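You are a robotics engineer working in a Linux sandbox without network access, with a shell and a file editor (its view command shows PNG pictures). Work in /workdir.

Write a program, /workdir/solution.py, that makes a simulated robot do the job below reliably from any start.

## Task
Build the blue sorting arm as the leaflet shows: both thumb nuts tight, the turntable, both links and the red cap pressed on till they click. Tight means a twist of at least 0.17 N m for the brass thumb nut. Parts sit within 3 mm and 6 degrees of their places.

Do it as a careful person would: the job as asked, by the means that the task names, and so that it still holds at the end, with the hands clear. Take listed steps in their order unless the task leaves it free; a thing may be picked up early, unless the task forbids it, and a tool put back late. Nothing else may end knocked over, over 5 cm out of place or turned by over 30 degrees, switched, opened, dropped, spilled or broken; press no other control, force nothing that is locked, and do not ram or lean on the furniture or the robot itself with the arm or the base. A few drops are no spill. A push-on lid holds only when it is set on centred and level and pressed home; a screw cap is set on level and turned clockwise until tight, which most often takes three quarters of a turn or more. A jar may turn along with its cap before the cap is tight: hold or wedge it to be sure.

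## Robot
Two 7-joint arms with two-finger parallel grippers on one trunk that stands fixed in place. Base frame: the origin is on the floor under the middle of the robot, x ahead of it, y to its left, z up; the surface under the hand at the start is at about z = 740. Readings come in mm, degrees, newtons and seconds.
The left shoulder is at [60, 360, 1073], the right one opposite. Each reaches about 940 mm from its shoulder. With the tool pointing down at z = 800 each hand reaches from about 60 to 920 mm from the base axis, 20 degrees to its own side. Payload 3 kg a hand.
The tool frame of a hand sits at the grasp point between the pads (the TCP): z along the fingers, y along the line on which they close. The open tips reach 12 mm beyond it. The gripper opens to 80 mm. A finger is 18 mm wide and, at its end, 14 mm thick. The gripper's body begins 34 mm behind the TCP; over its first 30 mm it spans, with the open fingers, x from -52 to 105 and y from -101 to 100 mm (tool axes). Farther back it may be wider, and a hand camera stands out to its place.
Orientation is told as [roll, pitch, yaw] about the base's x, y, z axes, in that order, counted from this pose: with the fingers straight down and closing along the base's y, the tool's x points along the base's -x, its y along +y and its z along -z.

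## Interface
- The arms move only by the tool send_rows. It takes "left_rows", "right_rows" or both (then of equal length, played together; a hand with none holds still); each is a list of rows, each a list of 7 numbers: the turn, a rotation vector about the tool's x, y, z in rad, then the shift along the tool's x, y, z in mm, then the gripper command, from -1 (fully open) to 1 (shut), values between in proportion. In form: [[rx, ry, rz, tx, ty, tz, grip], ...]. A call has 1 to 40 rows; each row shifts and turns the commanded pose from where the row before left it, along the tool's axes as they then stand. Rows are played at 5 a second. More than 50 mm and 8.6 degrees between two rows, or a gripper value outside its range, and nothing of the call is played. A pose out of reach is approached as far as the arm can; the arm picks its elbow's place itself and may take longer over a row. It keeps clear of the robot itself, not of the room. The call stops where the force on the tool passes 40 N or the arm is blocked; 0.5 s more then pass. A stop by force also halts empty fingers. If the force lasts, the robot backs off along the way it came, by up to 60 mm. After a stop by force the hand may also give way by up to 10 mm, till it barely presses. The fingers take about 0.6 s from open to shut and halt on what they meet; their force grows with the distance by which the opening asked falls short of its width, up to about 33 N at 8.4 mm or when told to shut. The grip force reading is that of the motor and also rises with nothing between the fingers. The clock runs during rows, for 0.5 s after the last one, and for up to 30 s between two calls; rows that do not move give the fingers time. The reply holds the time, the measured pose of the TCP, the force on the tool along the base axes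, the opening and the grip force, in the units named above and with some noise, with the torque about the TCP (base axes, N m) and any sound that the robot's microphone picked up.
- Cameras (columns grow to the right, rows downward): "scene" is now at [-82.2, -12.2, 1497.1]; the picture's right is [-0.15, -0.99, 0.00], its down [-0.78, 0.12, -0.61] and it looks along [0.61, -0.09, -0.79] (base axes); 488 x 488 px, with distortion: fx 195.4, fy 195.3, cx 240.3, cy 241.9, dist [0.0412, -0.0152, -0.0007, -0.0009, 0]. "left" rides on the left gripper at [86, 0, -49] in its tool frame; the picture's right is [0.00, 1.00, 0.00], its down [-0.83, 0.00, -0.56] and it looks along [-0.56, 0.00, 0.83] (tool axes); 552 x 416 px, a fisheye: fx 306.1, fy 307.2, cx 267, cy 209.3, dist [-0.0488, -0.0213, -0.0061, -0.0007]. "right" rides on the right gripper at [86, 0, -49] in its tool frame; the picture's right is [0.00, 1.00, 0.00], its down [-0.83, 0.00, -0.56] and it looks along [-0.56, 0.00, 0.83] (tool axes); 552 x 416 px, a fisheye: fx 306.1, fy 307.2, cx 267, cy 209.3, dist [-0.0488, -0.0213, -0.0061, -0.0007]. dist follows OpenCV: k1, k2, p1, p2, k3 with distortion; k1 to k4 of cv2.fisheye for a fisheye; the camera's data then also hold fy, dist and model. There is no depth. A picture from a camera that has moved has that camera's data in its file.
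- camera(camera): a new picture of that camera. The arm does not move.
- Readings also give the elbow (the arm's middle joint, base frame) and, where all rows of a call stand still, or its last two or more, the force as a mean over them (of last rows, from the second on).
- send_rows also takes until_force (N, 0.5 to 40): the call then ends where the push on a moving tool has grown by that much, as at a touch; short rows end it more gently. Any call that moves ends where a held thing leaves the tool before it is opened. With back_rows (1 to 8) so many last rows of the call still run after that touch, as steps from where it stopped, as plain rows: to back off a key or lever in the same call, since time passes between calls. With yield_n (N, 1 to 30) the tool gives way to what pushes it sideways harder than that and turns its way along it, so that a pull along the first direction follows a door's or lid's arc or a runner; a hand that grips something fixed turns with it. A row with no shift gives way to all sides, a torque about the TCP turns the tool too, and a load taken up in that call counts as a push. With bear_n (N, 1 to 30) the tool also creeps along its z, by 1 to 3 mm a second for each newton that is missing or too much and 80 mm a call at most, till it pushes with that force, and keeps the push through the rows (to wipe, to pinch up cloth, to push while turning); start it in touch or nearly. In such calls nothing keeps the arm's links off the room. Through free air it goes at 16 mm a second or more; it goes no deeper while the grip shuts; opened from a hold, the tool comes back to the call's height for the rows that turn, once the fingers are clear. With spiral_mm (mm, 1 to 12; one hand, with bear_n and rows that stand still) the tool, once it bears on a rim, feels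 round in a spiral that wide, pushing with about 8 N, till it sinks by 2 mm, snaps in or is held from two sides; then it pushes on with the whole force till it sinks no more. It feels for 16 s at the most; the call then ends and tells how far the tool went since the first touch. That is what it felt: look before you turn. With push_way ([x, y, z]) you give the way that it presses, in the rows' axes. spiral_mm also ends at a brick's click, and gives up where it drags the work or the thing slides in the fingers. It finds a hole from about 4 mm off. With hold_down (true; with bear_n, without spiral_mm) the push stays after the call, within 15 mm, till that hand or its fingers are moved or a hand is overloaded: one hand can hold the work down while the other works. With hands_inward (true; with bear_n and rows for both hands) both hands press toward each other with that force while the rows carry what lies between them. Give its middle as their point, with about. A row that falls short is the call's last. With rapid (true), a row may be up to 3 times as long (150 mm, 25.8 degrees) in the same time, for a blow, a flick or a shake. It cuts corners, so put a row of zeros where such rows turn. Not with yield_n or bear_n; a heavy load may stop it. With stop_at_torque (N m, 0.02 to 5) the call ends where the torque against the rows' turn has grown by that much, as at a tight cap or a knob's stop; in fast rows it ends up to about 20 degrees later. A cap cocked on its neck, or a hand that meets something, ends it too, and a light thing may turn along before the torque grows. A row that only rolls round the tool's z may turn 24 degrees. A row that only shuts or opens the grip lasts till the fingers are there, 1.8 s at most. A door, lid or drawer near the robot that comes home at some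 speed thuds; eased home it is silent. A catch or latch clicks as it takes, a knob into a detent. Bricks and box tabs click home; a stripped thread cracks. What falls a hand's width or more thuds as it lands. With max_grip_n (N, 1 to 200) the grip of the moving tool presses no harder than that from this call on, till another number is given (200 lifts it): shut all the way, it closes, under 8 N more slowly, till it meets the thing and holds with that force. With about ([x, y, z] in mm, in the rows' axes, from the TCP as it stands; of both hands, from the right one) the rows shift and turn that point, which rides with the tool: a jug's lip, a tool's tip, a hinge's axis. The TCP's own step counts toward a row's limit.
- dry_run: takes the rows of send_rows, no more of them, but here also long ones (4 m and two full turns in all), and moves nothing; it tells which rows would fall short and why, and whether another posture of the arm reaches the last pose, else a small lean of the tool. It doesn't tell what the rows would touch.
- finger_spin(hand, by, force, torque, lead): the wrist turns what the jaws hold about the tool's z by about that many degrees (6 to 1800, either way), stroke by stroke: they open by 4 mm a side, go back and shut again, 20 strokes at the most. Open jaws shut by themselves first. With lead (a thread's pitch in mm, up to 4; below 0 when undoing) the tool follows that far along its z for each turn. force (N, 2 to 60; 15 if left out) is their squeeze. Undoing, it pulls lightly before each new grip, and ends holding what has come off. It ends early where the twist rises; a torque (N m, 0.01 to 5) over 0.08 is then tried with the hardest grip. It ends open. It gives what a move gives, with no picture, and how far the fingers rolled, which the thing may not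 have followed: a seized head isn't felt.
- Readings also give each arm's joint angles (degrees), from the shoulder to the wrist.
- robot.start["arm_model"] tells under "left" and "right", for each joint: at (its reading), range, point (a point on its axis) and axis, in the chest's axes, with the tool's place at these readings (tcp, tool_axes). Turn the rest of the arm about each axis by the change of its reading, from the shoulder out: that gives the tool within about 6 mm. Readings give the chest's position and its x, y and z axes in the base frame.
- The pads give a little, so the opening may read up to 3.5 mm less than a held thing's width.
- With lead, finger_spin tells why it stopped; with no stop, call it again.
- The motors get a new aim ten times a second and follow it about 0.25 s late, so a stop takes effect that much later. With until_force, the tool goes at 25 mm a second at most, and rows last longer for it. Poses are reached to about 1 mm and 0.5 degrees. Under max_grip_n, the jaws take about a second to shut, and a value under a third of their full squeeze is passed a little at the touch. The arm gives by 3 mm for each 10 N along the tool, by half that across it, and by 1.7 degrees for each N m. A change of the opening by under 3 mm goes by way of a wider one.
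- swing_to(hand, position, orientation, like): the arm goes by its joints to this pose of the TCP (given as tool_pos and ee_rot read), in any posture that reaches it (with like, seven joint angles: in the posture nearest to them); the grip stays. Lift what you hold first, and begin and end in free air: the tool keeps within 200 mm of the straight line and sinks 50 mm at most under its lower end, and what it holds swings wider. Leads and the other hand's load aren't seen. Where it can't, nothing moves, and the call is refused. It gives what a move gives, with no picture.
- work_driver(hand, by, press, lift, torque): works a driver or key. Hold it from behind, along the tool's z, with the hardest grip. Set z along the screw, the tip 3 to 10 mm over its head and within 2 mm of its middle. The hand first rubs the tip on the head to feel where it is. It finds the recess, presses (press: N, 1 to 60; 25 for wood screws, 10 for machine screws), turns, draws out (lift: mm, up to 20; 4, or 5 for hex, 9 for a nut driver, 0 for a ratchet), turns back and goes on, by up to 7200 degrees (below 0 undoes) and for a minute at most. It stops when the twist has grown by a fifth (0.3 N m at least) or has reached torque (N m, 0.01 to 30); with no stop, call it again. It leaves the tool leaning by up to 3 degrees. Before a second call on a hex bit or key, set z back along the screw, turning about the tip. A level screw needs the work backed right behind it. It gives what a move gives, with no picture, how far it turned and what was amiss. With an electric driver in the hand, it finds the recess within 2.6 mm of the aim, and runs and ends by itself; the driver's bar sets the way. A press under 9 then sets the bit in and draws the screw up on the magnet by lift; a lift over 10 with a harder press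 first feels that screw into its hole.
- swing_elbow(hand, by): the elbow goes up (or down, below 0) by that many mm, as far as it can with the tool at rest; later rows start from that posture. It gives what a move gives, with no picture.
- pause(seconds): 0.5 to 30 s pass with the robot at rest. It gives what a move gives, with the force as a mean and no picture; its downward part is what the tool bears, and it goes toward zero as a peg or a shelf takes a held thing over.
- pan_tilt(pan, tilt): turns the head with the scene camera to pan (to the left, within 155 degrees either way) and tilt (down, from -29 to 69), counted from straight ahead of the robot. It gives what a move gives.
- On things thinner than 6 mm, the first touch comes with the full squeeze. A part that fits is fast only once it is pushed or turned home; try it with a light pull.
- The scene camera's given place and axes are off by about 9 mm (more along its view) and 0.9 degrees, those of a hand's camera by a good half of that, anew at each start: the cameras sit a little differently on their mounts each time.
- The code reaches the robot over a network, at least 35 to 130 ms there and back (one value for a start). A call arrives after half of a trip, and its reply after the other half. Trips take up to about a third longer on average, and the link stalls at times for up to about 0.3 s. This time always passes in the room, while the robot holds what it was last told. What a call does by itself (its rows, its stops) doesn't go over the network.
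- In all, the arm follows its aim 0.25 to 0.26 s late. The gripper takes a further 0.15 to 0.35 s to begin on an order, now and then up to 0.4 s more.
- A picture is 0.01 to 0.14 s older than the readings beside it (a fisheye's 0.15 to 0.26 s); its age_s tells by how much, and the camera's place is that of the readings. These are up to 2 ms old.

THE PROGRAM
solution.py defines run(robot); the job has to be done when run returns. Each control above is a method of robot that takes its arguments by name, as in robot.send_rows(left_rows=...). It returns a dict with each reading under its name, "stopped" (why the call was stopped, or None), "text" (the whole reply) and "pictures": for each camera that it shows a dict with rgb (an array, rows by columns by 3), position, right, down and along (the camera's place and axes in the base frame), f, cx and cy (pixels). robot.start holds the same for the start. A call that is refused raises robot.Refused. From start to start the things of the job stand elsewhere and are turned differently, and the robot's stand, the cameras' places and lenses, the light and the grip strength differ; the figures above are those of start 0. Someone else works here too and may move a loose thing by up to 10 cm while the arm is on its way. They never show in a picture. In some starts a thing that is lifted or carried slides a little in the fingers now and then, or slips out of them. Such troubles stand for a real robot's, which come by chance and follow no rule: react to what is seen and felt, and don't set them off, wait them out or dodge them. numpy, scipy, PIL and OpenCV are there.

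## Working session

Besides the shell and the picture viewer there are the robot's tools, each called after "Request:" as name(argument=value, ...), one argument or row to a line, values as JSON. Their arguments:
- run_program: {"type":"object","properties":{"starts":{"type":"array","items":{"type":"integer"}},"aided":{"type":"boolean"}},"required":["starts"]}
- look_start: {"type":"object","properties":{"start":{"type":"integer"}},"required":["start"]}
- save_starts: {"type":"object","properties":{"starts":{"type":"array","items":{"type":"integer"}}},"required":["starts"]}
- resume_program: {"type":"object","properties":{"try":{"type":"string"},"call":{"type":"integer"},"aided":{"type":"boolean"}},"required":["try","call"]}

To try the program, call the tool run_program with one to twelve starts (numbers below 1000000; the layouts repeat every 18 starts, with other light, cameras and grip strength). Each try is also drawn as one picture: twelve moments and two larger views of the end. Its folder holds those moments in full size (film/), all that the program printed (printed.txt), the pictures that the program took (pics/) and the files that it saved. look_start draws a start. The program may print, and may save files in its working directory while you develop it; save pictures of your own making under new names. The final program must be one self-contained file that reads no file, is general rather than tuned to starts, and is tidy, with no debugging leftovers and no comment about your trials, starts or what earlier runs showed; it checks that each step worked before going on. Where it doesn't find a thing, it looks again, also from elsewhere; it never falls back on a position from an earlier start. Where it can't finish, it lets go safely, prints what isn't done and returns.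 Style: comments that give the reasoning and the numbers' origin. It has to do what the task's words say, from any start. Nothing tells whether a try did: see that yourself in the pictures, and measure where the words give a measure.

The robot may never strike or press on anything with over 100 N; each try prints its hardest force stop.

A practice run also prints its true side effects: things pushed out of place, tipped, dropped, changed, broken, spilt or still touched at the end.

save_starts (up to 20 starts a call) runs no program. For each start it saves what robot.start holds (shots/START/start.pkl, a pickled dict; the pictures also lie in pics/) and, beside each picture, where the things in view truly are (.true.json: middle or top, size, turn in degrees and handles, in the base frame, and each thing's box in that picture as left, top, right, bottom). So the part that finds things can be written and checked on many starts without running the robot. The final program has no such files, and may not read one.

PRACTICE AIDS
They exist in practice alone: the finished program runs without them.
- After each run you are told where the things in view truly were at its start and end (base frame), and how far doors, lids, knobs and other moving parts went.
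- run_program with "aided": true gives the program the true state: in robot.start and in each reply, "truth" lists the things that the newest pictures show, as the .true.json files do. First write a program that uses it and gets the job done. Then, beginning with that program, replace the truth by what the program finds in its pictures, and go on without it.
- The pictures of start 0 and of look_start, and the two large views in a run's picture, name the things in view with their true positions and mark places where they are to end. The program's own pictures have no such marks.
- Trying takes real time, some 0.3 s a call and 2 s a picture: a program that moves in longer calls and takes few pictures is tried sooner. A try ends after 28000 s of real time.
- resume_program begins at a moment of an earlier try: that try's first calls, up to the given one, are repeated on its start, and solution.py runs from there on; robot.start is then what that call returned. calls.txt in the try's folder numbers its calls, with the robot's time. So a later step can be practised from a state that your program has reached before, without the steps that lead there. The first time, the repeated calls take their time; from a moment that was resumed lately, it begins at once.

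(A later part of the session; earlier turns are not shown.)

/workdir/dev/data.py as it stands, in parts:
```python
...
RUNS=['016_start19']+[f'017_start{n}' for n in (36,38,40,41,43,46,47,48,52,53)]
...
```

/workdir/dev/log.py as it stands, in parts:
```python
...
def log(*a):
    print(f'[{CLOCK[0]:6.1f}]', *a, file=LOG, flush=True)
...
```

```bash
cd /workdir; cat dev/xbase.py dev/put.py dev/t2.py dev/t3.py dev/t4.py; for r in 010 012 013; do cut -c1-330 runs/${r}_start1/printed.txt | grep -v "^ *$" | head -40; done
```

```text
import time
R_DOWN = np.diag([-1.0, 1.0, -1.0])
LOG=open('log.txt','w')
def log(*a): print(*a,file=LOG,flush=True)
def tool(p,yaw=0,pitch=0): return frame(turn(Z,yaw)@turn(Y,pitch)@R_DOWN,p)
class Arm:
    def __init__(s,robot,h): s.r=robot; s.h=h; s.last=robot.start; s.g=-1.0; s.cmd=s.pose if h+'_tool_pos' in robot.start else None
    @property
    def pose(s): return frame(Rot.from_euler('xyz',s.last[s.h+'_ee_rot'],degrees=True).as_matrix()@R_DOWN,s.last[s.h+'_tool_pos'])
    def show(s,tag):
        L=s.last; h=s.h
        ex={k:v for k,v in L.items() if k not in('text','truth','pictures','clock','stopped','stops so far') and not k.startswith(('left','right','chest','head ','stopped'))}
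        log(tag,L['clock'],L[h+'_tool_pos'],L[h+'_ee_rot'],'F',L.get(h+'_mean force',L[h+'_force']),'T',L[h+'_ft_torque'],'o',L[h+'_opening'],L[h+'_finger_force'],(L['stopped'] or '').split(';')[0][-40:],ex or '')
    def send(s,rows,tag=None,**kw):
        for i in range(0,len(rows),40):
            s.last=s.r.send_rows(**{s.h+'_rows':[[float(x) for x in r] for r in rows[i:i+40]]},**kw)
            if s.last['stopped']: break
        if tag or s.last['stopped'] or s.last.get('heard'): s.show(tag)
    def rows(s,A,B,step=45,deg=8):
        d=untwist(inv(A)@B); n=max(1,math.ceil(np.linalg.norm(d[:3])/step),math.ceil(math.degrees(np.linalg.norm(d[3:]))/deg))
        q=Rot.from_rotvec(d[3:]/n); return [[*d[3:]/n,*(q**-i).apply(d[:3]/n),s.g] for i in range(n)]
    def go(s,*W,step=45,still=0,tag=None,**kw):
        A=s.pose; rows=[]
        for B in W: rows+=s.rows(A,B,step); A=B
        s.send(rows+[[0]*6+[s.g]]*still,tag,**kw)
    def by(s,d,step=45,still=0,tag=None,**kw): s.go(shift(d)@s.pose,step=step,still=still,tag=tag,**kw)
    def settle(s,T,tol=.4,n=6):
        for i in range(n):
            e=untwist(inv(s.pose)@T)
            if np.linalg.norm(e[:2])<tol and abs(e[2])<1.2 and np.linalg.norm(e[3:])<.008: break
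            s.go(s.pose@twist(e*.7),still=1)
        s.show(f'settled {i}')
    def open(s,w): s.g=1-w/40; s.send([[0]*6+[s.g]],'grip')
    def pic(s):
        s.send([[0]*6+[s.g]]); r=s.r.camera(camera=s.h); s.truth=r.get('truth'); log('PIC',s.h,s.last[s.h+'_tool_pos'],s.last[s.h+'_ee_rot'],s.last[s.h+'_opening']); return r
    def tr(s,*names):
        r=s.pic()
        for t in r.get('truth',[]):
            if any(n in t['name'] for n in names): log('   truth',t['name'],t['centre'],t['yaw'],t['tilt'],t['foot_top_z'])
    def still(s,n=2): return [[0]*6+[s.g]]*n
    def pick(s,T,w,up=70):
        s.g=1-(w+14)/40; s.go(shift(0,0,up)@T,shift(0,0,15)@T); s.go(T,step=8); s.settle(T,.5,3); s.open(0); s.by([0,0,up],step=20,tag='lifted')
    def find(s,name,near):
        r=s.pic(); c=[t for t in r['truth'] if name in t['name']]
        t=min(c,key=lambda t:np.linalg.norm(np.array(t['centre'][:2])-near[:2])); log('   found',t['name'],t['centre'],t['yaw'],t['tilt'],t['foot_top_z']); return t
    def press(s,d,n,fmax=30,tag='press'):
        d=s.pose[:3,:3].T@np.array(d,float)
        for i in range(n):
            s.send([[0,0,0,*d,s.g]]+s.still(3),tag)
            if np.linalg.norm(s.last[s.h+'_mean force'])>fmax: break
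def put(A,T,names,up=14,press=0,fmax=30,w=None,spiral=3,bear=6):
    A.go(shift(0,0,up+50)@T,shift(0,0,up)@T); A.settle(shift(0,0,up)@T)
    A.tr(*names)
    A.by([0,0,-up-3],step=2,until_force=3,tag='touch')
    log('   rest',round(A.pose[2,3]-T[2,3],1))
    if spiral and A.pose[2,3]-T[2,3]>2: A.send(A.still(),'spiral',bear_n=bear,spiral_mm=spiral)
    if press: A.tr(*names); A.press([0,0,-1.5],press,fmax)
    if w: A.open(w); A.by([0,0,60],step=15); A.tr(*names)
def run(robot):
    L,R=Arm(robot,'left'),Arm(robot,'right')
    L.go(tool([450,300,1000]))
    R.go(tool([600,-100,900]),still=3,tag='arr')
    def series(name,rows,n,alt=False,**kw):
        out=[]; c=np.zeros(3)
        p0=R.pose[:3,3].copy()
        for i in range(n):
            rr=[[(-x if (alt and i%2 and j<6) else x) for j,x in enumerate(r)] for r in rows]
            R.send(rr+R.still(3),**kw)
            c+=R_DOWN@np.sum(np.array(rr)[:,3:6],0)
            out.append(np.r_[R.pose[:3,3]-p0-c,R.last['right_ee_rot']])
        log(name)
        for k,o in zip('xyzrpw',np.array(out).T): log('  ',k,' '.join(f'{v:5.1f}' for v in o))
    series('ab z30',[[0,0,0,0,0,-15,-1]]*2,12,True)
    series('ab y30',[[0,0,0,0,15,0,-1]]*2,12,True)
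    series('y .1',[[0,0,0,0,.1,0,-1]],20)
    series('y -.1',[[0,0,0,0,-.1,0,-1]],20)
    series('x .1',[[0,0,0,.1,0,0,-1]],20)
    series('y .3',[[0,0,0,0,.3,0,-1]],14)
    series('x -.3',[[0,0,0,-.3,0,0,-1]],14)
    series('z .3',[[0,0,0,0,0,.3,-1]],14)
    series('z 5 slow',[[0,0,0,0,0,.5,-1]]*10,8)
    series('z -5 fast',[[0,0,0,0,0,-5,-1]],8)
    series('still',[[0,0,0,0,0,0,-1]]*10,6)
    # does the base slide?
    B=np.array([620,-95,749.])
    R.g=1-30/40
    R.go(tool(B+[0,-56,120],0)); R.go(tool(B+[0,-56,35],0),step=20); R.settle(tool(B+[0,-56,35],0)); R.open(0)
    R.send(R.still(3),'held')
    for i in range(8): R.send([[0,0,0,0,1,0,1]]+R.still(3),'push')
    for i in range(8): R.send([[0,0,0,0,-1,0,1]]+R.still(3),'back')
    R.open(30); R.by([0,0,80])
def put(A,T,names,up=14,press=0,fmax=30,w=None,spiral=3,bear=6):
    A.go(shift(0,0,up+50)@T,shift(0,0,up)@T); A.settle(shift(0,0,up)@T)
    A.tr(*names)
    A.by([0,0,-up-3],step=2,until_force=3,tag='touch')
    log('   rest',round(A.pose[2,3]-T[2,3],1))
    if spiral and A.pose[2,3]-T[2,3]>2: A.send(A.still(),'spiral',bear_n=bear,spiral_mm=spiral)
    if press: A.tr(*names); A.press([0,0,-1.5],press,fmax)
    if w: A.open(w); A.by([0,0,60],step=15); A.tr(*names)
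def run(robot):
    L,R=Arm(robot,'left'),Arm(robot,'right')
    L.last=R.last=robot.pause(seconds=.5); L.g=1-36/40
    B=np.array([618.2,-93.3,749.])
    L.by([0,0,100]); L.go(tool([450,300,1000],0))
    R.last=L.last; R.g=-1
    R.go(tool([399,-251,880],0))
    R.pick(tool([399,-251,740+34],0),5,120)
    put(R,tool(B+[-110,0,59+34],0),['magnet'],w=25)
    R.go(tool([470,-240,940],-90))
    R.pick(tool([470,-240,749+12.8],-90),56,170)
    put(R,tool(B+[0,0,50+12.8],-90),['turnt','large'],press=16,w=70)
    R.by([0,0,60]); R.go(tool([450,-350,950]))
    L.last=R.last; L.g=-1
    for y,k in ((205,-1),(150,1)):
        L.go(tool([680,y,950],0))
        L.pick(tool([680,y,749+38],0),5,150) if 0 else L.pick(tool([680,y,749+36],-90),48,150)
        put(L,tool(B+[0,32*k,56+36],-90),['side'],up=20,w=60); L.by([0,0,60])
    for y,k in ((120,-1),(195,1)):
        L.go(tool([600,y,950],-90))
        L.pick(tool([600,y-k*11,749+22],-90),13,190)
        put(L,tool(B+[0,21*k,73.4+22],-90),['small'],up=48,w=22); L.by([0,0,60])
    L.go(tool([450,300,1000],0))
    R.last=L.last
    R.go(tool([431,-347,900],-101))
    R.pick(tool([431,-347,749+18],-101),10,190)
    put(R,tool(B+[0,0,103+18],-90),['bridge'],up=18,w=25); R.by([0,0,60])
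    R.go(tool([450,-350,1000]))
def run(robot):
    L,R=Arm(robot,'left'),Arm(robot,'right')
    B=np.array([618.7,-93.8,749.])
    L.last=R.last=robot.swing_to(hand='left',position=[500,250,1000],orientation=[0,0,0],like=[19,10,5,115,-1,54,25]); L.g=-1; R.g=-1
    L.show('swung'); R.by([0,0,60]); R.go(tool([450,-400,950],-45))
    L.last=R.last
    for y,k in ((205,-1),(150,1)):
        L.go(tool([680,y,950],-90))
        L.pick(tool([680,y,749+36],-90),48,150)
        put(L,tool(B+[0,32*k,56+36],-90),['side'],up=20,w=60); L.by([0,0,60])
    L.go(tool([600,120,950],-90))
    L.pick(tool([600,120+15.5,749+22],-90),13,190)
    put(L,tool(B+[0,-32+15.5,73.4+22],-90),['small'],up=48,w=22); L.by([0,0,60])
    L.go(tool([600,195,950],0))
    L.pick(tool([600,195+2.4,749+22],0),36,190)
    put(L,tool(B+[0,32+2.4,73.4+22],0),['small'],up=48,w=43); L.by([0,0,60])
    L.go(tool([450,300,1000],0))
    R.last=L.last
    R.go(tool([431,-347,900],-101))
    R.pick(tool([431,-347,749+18],-101),10,190)
    put(R,tool(B+[0,0,103+18],-90),['bridge'],up=18,w=25); R.by([0,0,60])
    R.go(tool([450,-350,1000]))
    L.last=R.last
    L.go(tool([695,90,950],0))
    L.pick(tool([695,90,749+53],0),6,150)
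    for d in ([0,0,0],): L.pic()
    R.last=L.last
    R.go(tool([560,-100,960],30,20)); R.pic(); R.go(tool([450,-350,1000]))
```

```bash
cd /workdir; ls src dev; for r in 010 012 013; do cut -c1-260 runs/${r}_start1/log.txt | grep -v -E "^(PIC|grip|settled|lifted)" | head -48; echo; done
```

```text
dev:
base.py
c1.py
c2.py
c3.py
c4.py
cam.py
collect.py
data.py
f1.py
f2.py
f3.py
f4.py
f5.py
fake.py
geo.py
l1.py
log.py
m1.pkl
m1.py
m2.pkl
m2.py
m3.py
off.py
put.py
scan.py
sheet.py
sol.py
t1.py
t2.py
t3.py
t4.py
t5.py
xbase.py
z1.py

src:
10_geometry.py
20_kit.py
30_arm.py
40_room.py
50_camera.py
55_find.py
60_eyes.py
at nut 278.2 [618.9, -37.0, 811.1] [-1.2, -0.5, 177.2] F [0.0, 2.2, 3.0] T [-0.09, -0.01, -0.01] o 35.9 0.0  
spin 305.4 [617.6, -36.7, 812.0] [0.0, 1.5, -83.9] F [-0.1, 0.33, 0.04] T [-0.01, 0.01, -0.01] o 36.5 0.1 the twist at the wrist rose to the torque asked for {'fingers rolled': 142.0, 'strokes': 3}
right_ft_torque: [0.01, 0.0, -0.02]
right_opening: 35.5
right_finger_force: 0.2
right_joint angles: [-4.1, -15.8, 5.9, 156.1, 2.2, 39.6, -0.2]
right_elbow: [53.9, -351.9, 1397.5]
chest position: [0.1, 0.1, 1072.9]
chest axes: [[1.0, 0.0, 0.0], [0.0, 1.0, 0.0], [0.0, 0.0, 1.0]]
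head pan, tilt: [-7.4, 54.5]
fingers rolled: 142.0
strokes: 3
stopped: the twist at the wrist rose to the torque asked for
   truth brass thumb nut [618.0, -37.0, 805.0] -12.0 0 [798.0, 812.0]
   truth brass thumb nut [469.0, 16.0, 756.0] 94.0 0 [749.0, 763.0]
spin 347.2 [617.1, -37.6, 813.2] [-0.4, 1.0, -126.3] F [0.06, 0.09, 0.09] T [0.02, -0.02, -0.03] o 36.8 0.1 the twist at the wrist rose to the torque asked for {'fingers rolled': 284.0, 'strokes': 5}
ht_ft_torque: [-0.01, -0.05, -0.05]
right_opening: 35.5
right_finger_force: 0.2
right_joint angles: [-4.1, -15.8, 5.8, 156.1, 2.2, 39.6, -0.2]
right_elbow: [53.9, -351.9, 1397.5]
chest position: [0.1, 0.1, 1072.9]
chest axes: [[1.0, 0.0, 0.0], [0.0, 1.0, 0.0], [0.0, 0.0, 1.0]]
head pan, tilt: [-7.4, 54.5]
fingers rolled: 284.0
strokes: 5
stopped: the twist at the wrist rose to the torque asked for
   truth brass thumb nut [618.0, -37.0, 805.0] -14.0 0 [798.0, 812.0]
   truth brass thumb nut [469.0, 16.0, 756.0] 94.0 0 [749.0, 763.0]
   truth blue turntable [447.0, -240.0, 759.0] -89.0 0 [749.0, 769.0]
   truth large servo [628.0, -92.0, 781.0] -90.0 0 [757.0, 804.0]
   truth blue turntable [447.0, -240.0, 759.0] -89.0 0 [749.0, 769.0]
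press 375.2 [617.3, -93.3, 822.7] [0.2, -0.1, -90.1] F [-0.22, 0.13, 0.07] T [-0.03, 0.0, 0.04] o 0.1 0.1  {'stops so far': '1, the hardest at 41 N'}
press 376.5 [618.3, -92.9, 821.9] [0.2, -0.1, -90.1] F [0.19, -0.01, -0.09] T [-0.02, 0.0, -0.01] o 0.1 0.0  {'stops so far': '1, the hardest at 41 N'}
press 377.9 [618.2, -92.5, 820.4] [0.2, -0.1, -90.0] F [0.17, 0.19, -0.02] T [-0.03, 0.01, 0.02] o 0.1 0.0  {'stops so far': '1, the hardest at 41 N'}
press 379.2 [619.4, -92.8, 819.0] [0.2, -0.1, -90.0] F [0.06, -0.01, 0.03] T [0.0, -0.01, 0.01] o 0.1 0.0  {'stops so far': '1, the hardest at 41 N'}
press 380.6 [618.2, -92.6, 818.0] [0.2, -0.1, -90.0] F [-0.1, 0.07, -0.11] T [0.02, 0.01, 0.0] o 0.1 0.0  {'stops so far': '1, the hardest at 41 N'}
press 382.0 [618.2, -92.6, 818.0] [0.2, -0.1, -90.0] F [-0.01, 0.1, 0.19] T [-0.02, -0.03, 0.02] o 0.1 0.1  {'stops so far': '1, the hardest at 41 N'}
press 383.4 [618.4, -92.6, 816.7] [0.2, -0.1, -90.0] F [-0.34, 0.21, 0.84] T [0.05, -0.05, -0.03] o 0.1 0.0  {'stops so far': '1, the hardest at 41 N'}
press 384.7 [618.5, -92.5, 816.6] [0.2, -0.1, -90.1] F [-1.1, 0.01, 4.18] T [0.01, -0.01, -0.02] o 0.1 0.1  {'stops so far': '1, the hardest at 41 N'}
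press 386.1 [618.5, -92.4, 816.6] [0.2, -0.1, -90.1] F [-2.52, -0.83, 6.7] T [-0.01, 0.01, 0.03] o 0.1 0.2  {'stops so far': '1, the hardest at 41 N'}
press 387.4 [618.5, -92.5, 816.5] [0.3, 0.0, -90.0] F [-2.42, 0.06, 7.83] T [0.02, 0.06, 0.0] o 0.1 0.1  {'stops so far': '1, the hardest at 41 N'}
press 388.8 [618.5, -92.5, 816.5] [0.3, 0.0, -90.0] F [-2.26, 0.23, 7.98] T [0.01, 0.03, -0.02] o 0.1 0.2  {'stops so far': '1, the hardest at 41 N'}
press 390.2 [618.5, -92.4, 816.5] [0.4, -0.1, -90.1] F [-1.31, -1.77, 9.58] T [-0.04, 0.02, 0.0] o 0.1 0.1  {'stops so far': '1, the hardest at 41 N'}
press 391.5 [618.6, -92.3, 816.4] [0.3, -0.1, -90.1] F [-4.45, -2.6, 12.47] T [-0.02, 0.09, 0.0] o 0.1 0.0  {'stops so far': '1, the hardest at 41 N'}
press 392.9 [618.6, -92.2, 816.4] [0.3, -0.1, -90.1] F [-5.52, -2.98, 15.18] T [-0.05, 0.13, 0.0] o 0.1 0.1  {'stops so far': '1, the hardest at 41 N'}
press 394.3 [618.7, -92.2, 816.4] [0.3, -0.1, -90.1] F [-6.59, -3.06, 16.95] T [-0.01, 0.06, 0.02] o 0.1 0.0  {'stops so far': '1, the hardest at 41 N'}
press 395.6 [618.7, -92.1, 816.3] [0.3, -0.1, -90.1] F [-7.52, -3.69, 18.87] T [-0.06, 0.09, -0.01] o 0.1 0.1  {'stops so far': '1, the hardest at 41 N'}

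   truth round electromagnet [508.0, -93.0, 854.0] 156.0 0 [823.0, 886.0]
   truth wooden magnet head [535.0, -386.0, 764.0] 70.0 0 [749.0, 779.0]
touch 302.8 [508.4, -93.0, 847.9] [-0.2, 0.1, 0.1] F [-0.5, -0.1, -1.5] T [-0.03, -0.03, 0.01] o 4.3 43.7 stopped in row 7 (right hand): the force on the tool changed by as much as was asked; the commanded pose now lies on the row's line, as far along as the t
   rest 5.9
spiral 305.5 [507.8, -93.4, 842.2] [-0.3, 0.1, 0.1] F [-0.99, -1.44, 4.14] T [0.01, 0.0, 0.02] o 4.3 44.1 stopped in row 2 (right hand): it sank and bears again, or is held from two sides; the commanded pose is now the measured one {'the right tool went since 
   truth round electromagnet [508.0, -94.0, 840.0] 156.0 0 [808.0, 871.0]
   truth wooden magnet head [535.0, -386.0, 764.0] 70.0 0 [749.0, 779.0]
   truth large servo [628.0, -93.0, 781.0] -90.0 0 [757.0, 804.0]
   truth blue turntable [618.0, -95.0, 823.0] -90.0 0 [813.0, 833.0]
touch 330.5 [618.3, -93.0, 812.4] [-0.1, 0.1, -89.9] F [0.3, 1.1, -1.1] T [0.09, -0.01, -0.02] o 55.3 43.7 stopped in row 9 (right hand): the force on the tool changed by as much as was asked; the commanded pose now lies on the row's line, as far along as the 
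   rest 0.6
   truth large servo [628.0, -94.0, 781.0] -90.0 0 [757.0, 805.0]
   truth blue turntable [618.0, -94.0, 809.0] -90.0 0 [799.0, 819.0]
press 332.7 [618.0, -93.0, 812.3] [0.0, 0.1, -89.9] F [-0.33, 1.01, 1.85] T [-0.01, -0.01, 0.01] o 55.3 43.5  
press 334.1 [618.1, -92.9, 812.3] [0.0, 0.0, -89.9] F [-1.09, 0.56, 4.87] T [-0.05, 0.0, 0.0] o 55.3 44.4  
press 335.5 [618.3, -92.9, 812.3] [0.0, 0.0, -89.9] F [-2.38, -0.38, 9.0] T [-0.09, 0.06, 0.0] o 55.3 44.4  
press 336.8 [618.5, -92.8, 812.2] [0.0, 0.0, -89.9] F [-3.1, -1.0, 10.87] T [-0.07, 0.08, 0.01] o 55.3 43.9  
press 338.2 [618.7, -92.7, 812.2] [0.0, 0.0, -90.0] F [-4.35, -1.43, 13.28] T [-0.1, 0.05, -0.03] o 55.3 44.0  
press 339.6 [618.8, -92.6, 812.2] [0.0, 0.0, -90.0] F [-5.24, -1.83, 15.31] T [-0.1, 0.08, 0.02] o 55.3 43.9  
press 340.9 [618.6, -92.4, 812.4] [0.1, -0.1, -90.1] F [-6.27, -2.39, 19.25] T [-0.1, 0.18, -0.05] o 55.3 43.0  
press 342.3 [618.6, -92.2, 812.3] [0.1, -0.1, -90.1] F [-8.72, -3.19, 23.61] T [-0.12, 0.27, -0.01] o 55.3 44.0  
press 343.7 [618.9, -91.7, 812.2] [0.1, 0.0, -90.1] F [-9.89, -4.03, 27.47] T [-0.13, 0.27, -0.01] o 55.3 43.4  
press 345.0 [618.9, -91.7, 812.1] [0.1, 0.1, -90.0] F [-10.1, -3.13, 28.82] T [-0.1, 0.25, 0.0] o 55.3 43.7  
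   truth large servo [629.0, -94.0, 781.0] -90.0 0 [757.0, 804.0]
   truth blue turntable [619.0, -94.0, 809.0] -90.0 0 [799.0, 819.0]
   truth blue side plate [680.0, 205.0, 778.0] -90.0 0 [749.0, 807.0]
   truth blue side plate [680.0, 150.0, 778.0] -90.0 0 [749.0, 807.0]
touch 372.8 [515.6, 135.8, 1111.6] [0.1, -1.1, 72.7] F [-0.4, 0.0, -0.9] T [-0.01, -0.05, 0.0] o 0.0 34.5  
   rest 270.6
spiral 385.3 [514.6, 136.0, 1103.7] [0.1, -1.1, 72.7] F [-0.01, -0.07, -0.03] T [0.01, -0.03, -0.02] o 0.0 33.7  
   truth blue side plate [680.0, 205.0, 778.0] -90.0 0 [749.0, 807.0]
   truth blue side plate [680.0, 150.0, 778.0] -90.0 0 [749.0, 807.0]
   truth blue side plate [680.0, 205.0, 778.0] -90.0 0 [749.0, 807.0]
   truth blue side plate [680.0, 150.0, 778.0] -90.0 0 [749.0, 807.0]
touch 408.4 [514.6, 133.5, 1207.6] [0.5, -1.2, 71.8] F [-0.2, -0.5, -0.2] T [0.04, 0.02, -0.03] o 0.0 32.0  
   rest 366.6
spiral 421.0 [513.7, 134.9, 1131.4] [0.6, -1.2, 72.2] F [-0.03, -0.03, -0.07] T [-0.03, -0.01, 0.0] o 0.0 31.5  
   truth blue side plate [680.0, 205.0, 778.0] -90.0 0 [749.0, 807.0]
   truth blue side plate [680.0, 150.0, 778.0] -90.0 0 [749.0, 807.0]
   truth small servo [600.0, 198.0, 763.0] -180.0 90 [749.0, 778.0]
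   truth small servo [600.0, 118.0, 763.0] 0.0 90 [749.0, 778.0]
touch 445.8 [515.9, 137.6, 1193.2] [1.3, -0.9, 72.1] F [-0.9, -0.6, 0.3] T [0.0, 0.0, -0.03] o 0.0 33.0  
   rest 348.8
spiral 458.5 [512.7, 139.2, 1122.2] [1.3, -0.9, 72.1] F [-0.02, -0.05, -0.13] T [0.0, 0.02, 0.01] o 0.0 32.4  
   truth small servo [600.0, 198.0, 763.0] -180.0 90 [749.0, 778.0]
   truth small servo [600.0, 118.0, 763.0] 0.0 90 [749.0, 778.0]
   truth small servo [600.0, 198.0, 763.0] -180.0 90 [749.0, 778.0]
   truth small servo [600.0, 118.0, 763.0] 0.0 90 [749.0, 778.0]

swung 355.6 [500.3, 250.5, 1000.2] [0.2, 0.0, 0.0] F [0.4, 0.4, -0.2] T [-0.01, -0.02, -0.01] o 35.9 0.1  
   truth blue side plate [619.0, -125.0, 852.0] -90.0 1 [823.0, 881.0]
   truth blue side plate [680.0, 150.0, 778.0] -90.0 0 [749.0, 807.0]
touch 383.5 [619.0, -126.3, 842.3] [0.2, 0.0, -89.9] F [-0.1, -0.1, 0.4] T [-0.04, 0.01, -0.01] o 47.7 44.1 the tool changed by as much as was asked 
   rest 1.3
   truth blue side plate [619.0, -125.0, 834.0] -90.0 0 [805.0, 863.0]
   truth blue side plate [680.0, 150.0, 778.0] -90.0 0 [749.0, 807.0]
   truth blue side plate [619.0, -125.0, 834.0] -90.0 0 [805.0, 863.0]
   truth blue side plate [618.0, -62.0, 854.0] -90.0 0 [825.0, 883.0]
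touch 410.3 [618.8, -63.3, 854.2] [-0.2, 0.0, -89.8] F [0.1, -0.9, 0.3] T [0.04, -0.01, 0.03] o 47.3 43.7 the tool changed by as much as was asked 
   rest 13.2
spiral 428.7 [616.3, -61.2, 840.3] [0.6, -0.5, -88.5] F [0.34, 1.22, 5.05] T [0.06, 0.15, -0.02] o 47.3 44.4  {'the left tool went since the first touch': [-1.9, 1.4, -0.4]}
   truth blue side plate [619.0, -126.0, 834.0] -89.0 0 [805.0, 863.0]
   truth blue side plate [617.0, -62.0, 834.0] -89.0 0 [805.0, 863.0]
   truth small servo [600.0, 198.0, 763.0] -180.0 90 [749.0, 778.0]
   truth small servo [619.0, -129.0, 885.0] 0.0 90 [871.0, 900.0]
touch 454.0 [619.5, -111.1, 844.4] [-0.1, -0.2, -90.1] F [-0.3, -0.1, 2.2] T [-0.02, -0.02, 0.0] o 12.3 43.5 the tool changed by as much as was asked 
   rest 0.0
   truth small servo [600.0, 198.0, 763.0] -180.0 90 [749.0, 778.0]
   truth small servo [620.0, -129.0, 837.0] 0.0 90 [823.0, 852.0]
   truth small servo [621.0, -59.0, 885.0] 180.0 90 [870.0, 899.0]
   truth small servo [620.0, -129.0, 837.0] 0.0 90 [823.0, 852.0]
touch 482.1 [619.5, -59.5, 884.9] [0.1, -0.1, 0.0] F [0.5, 1.0, 1.4] T [-0.03, -0.03, 0.01] o 36.6 43.8 the tool changed by as much as was asked 
   rest 40.5
spiral 488.9 [616.3, -58.5, 845.1] [0.1, 0.1, 0.1] F [0.0, 0.24, 2.39] T [0.0, -0.01, 0.02] o 36.6 43.6 d bears again, or is held from two sides {'the left tool went since the first touch': [-2.3, 0.4, -39.6]}
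   truth small servo [618.0, -59.0, 837.0] -180.0 90 [823.0, 852.0]
   truth small servo [620.0, -129.0, 837.0] 1.0 90 [823.0, 852.0]
   truth blue bridge [618.0, -95.0, 880.0] -90.0 0 [871.0, 888.0]
touch 519.1 [618.8, -93.2, 869.9] [-0.1, -0.1, -90.0] F [1.0, 0.3, 1.0] T [0.02, -0.04, -0.01] o 9.1 44.0 the tool changed by as much as was asked 
   rest -0.1
   truth blue bridge [619.0, -94.0, 861.0] -90.0 0 [852.0, 869.0]
```

```bash
cd /workdir && ls -la src dev && cat build.sh && wc -l src/*
```

```text
dev:
total 216
drwxr-xr-x  2 agent agent  4096 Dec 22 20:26 .
drwxr-xr-x 10 agent agent  4096 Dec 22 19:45 ..
-rw-r--r--  1 agent agent  1863 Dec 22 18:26 base.py
-rw-r--r--  1 agent agent   612 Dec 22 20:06 c1.py
-rw-r--r--  1 agent agent   356 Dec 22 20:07 c2.py
-rw-r--r--  1 agent agent   665 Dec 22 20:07 c3.py
-rw-r--r--  1 agent agent   891 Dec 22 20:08 c4.py
-rw-r--r--  1 agent agent  2634 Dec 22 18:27 cam.py
-rw-r--r--  1 agent agent  2576 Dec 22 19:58 collect.py
-rw-r--r--  1 agent agent  3112 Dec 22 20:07 data.py
-rw-r--r--  1 agent agent  1987 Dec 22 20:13 f1.py
-rw-r--r--  1 agent agent   750 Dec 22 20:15 f2.py
-rw-r--r--  1 agent agent  1750 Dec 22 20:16 f3.py
-rw-r--r--  1 agent agent   539 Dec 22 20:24 f4.py
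-rw-r--r--  1 agent agent   750 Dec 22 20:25 f5.py
-rw-r--r--  1 agent agent   635 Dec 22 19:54 fake.py
-rw-r--r--  1 agent agent  6829 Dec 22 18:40 geo.py
-rw-r--r--  1 agent agent  1229 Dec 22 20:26 l1.py
-rw-r--r--  1 agent agent  1972 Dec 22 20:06 log.py
-rw-r--r--  1 agent agent   911 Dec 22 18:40 m1.pkl
-rw-r--r--  1 agent agent  1048 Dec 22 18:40 m1.py
-rw-r--r--  1 agent agent  2487 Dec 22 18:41 m2.pkl
-rw-r--r--  1 agent agent  3244 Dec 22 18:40 m2.py
-rw-r--r--  1 agent agent  4191 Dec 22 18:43 m3.py
-rw-r--r--  1 agent agent  6383 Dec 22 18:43 off.py
-rw-r--r--  1 agent agent   469 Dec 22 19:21 put.py
-rw-r--r--  1 agent agent  1645 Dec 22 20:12 scan.py
-rw-r--r--  1 agent agent   638 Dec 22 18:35 sheet.py
-rw-r--r--  1 agent agent 63243 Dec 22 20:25 sol.py
-rw-r--r--  1 agent agent  1660 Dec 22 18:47 t1.py
-rw-r--r--  1 agent agent  1521 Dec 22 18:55 t2.py
-rw-r--r--  1 agent agent  1739 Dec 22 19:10 t3.py
-rw-r--r--  1 agent agent  1294 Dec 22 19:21 t4.py
-rw-r--r--  1 agent agent   826 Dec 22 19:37 t5.py
-rw-r--r--  1 agent agent  3171 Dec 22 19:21 xbase.py
-rw-r--r--  1 agent agent   601 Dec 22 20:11 z1.py

src:
total 84
drwxr-xr-x  2 agent agent  4096 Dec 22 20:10 .
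drwxr-xr-x 10 agent agent  4096 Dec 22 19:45 ..
-rw-r--r--  1 agent agent 11780 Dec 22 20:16 10_geometry.py
-rw-r--r--  1 agent agent 12328 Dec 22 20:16 20_kit.py
-rw-r--r--  1 agent agent 10592 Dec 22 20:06 30_arm.py
-rw-r--r--  1 agent agent  7087 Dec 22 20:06 40_room.py
-rw-r--r--  1 agent agent 12321 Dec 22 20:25 50_camera.py
-rw-r--r--  1 agent agent  5808 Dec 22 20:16 55_find.py
-rw-r--r--  1 agent agent  3315 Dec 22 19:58 60_eyes.py
#!/bin/sh
# ./build.sh [extra dev files]  -> solution.py (and dev/sol.py for offline use)
cd /workdir
python3 - "$@" <<'P'
import glob,sys
body='\n\n\n'.join(open(f).read().strip('\n') for f in sorted(glob.glob('src/*.py')))+'\n'
open('dev/sol.py','w').write(body)
open('solution.py','w').write(body+''.join('\n\n'+open(f).read() for f in sys.argv[1:]))
P
python3 -m py_compile solution.py
  267 src/10_geometry.py
  224 src/20_kit.py
  214 src/30_arm.py
  130 src/40_room.py
  232 src/50_camera.py
  101 src/55_find.py
   58 src/60_eyes.py
 1226 total
```

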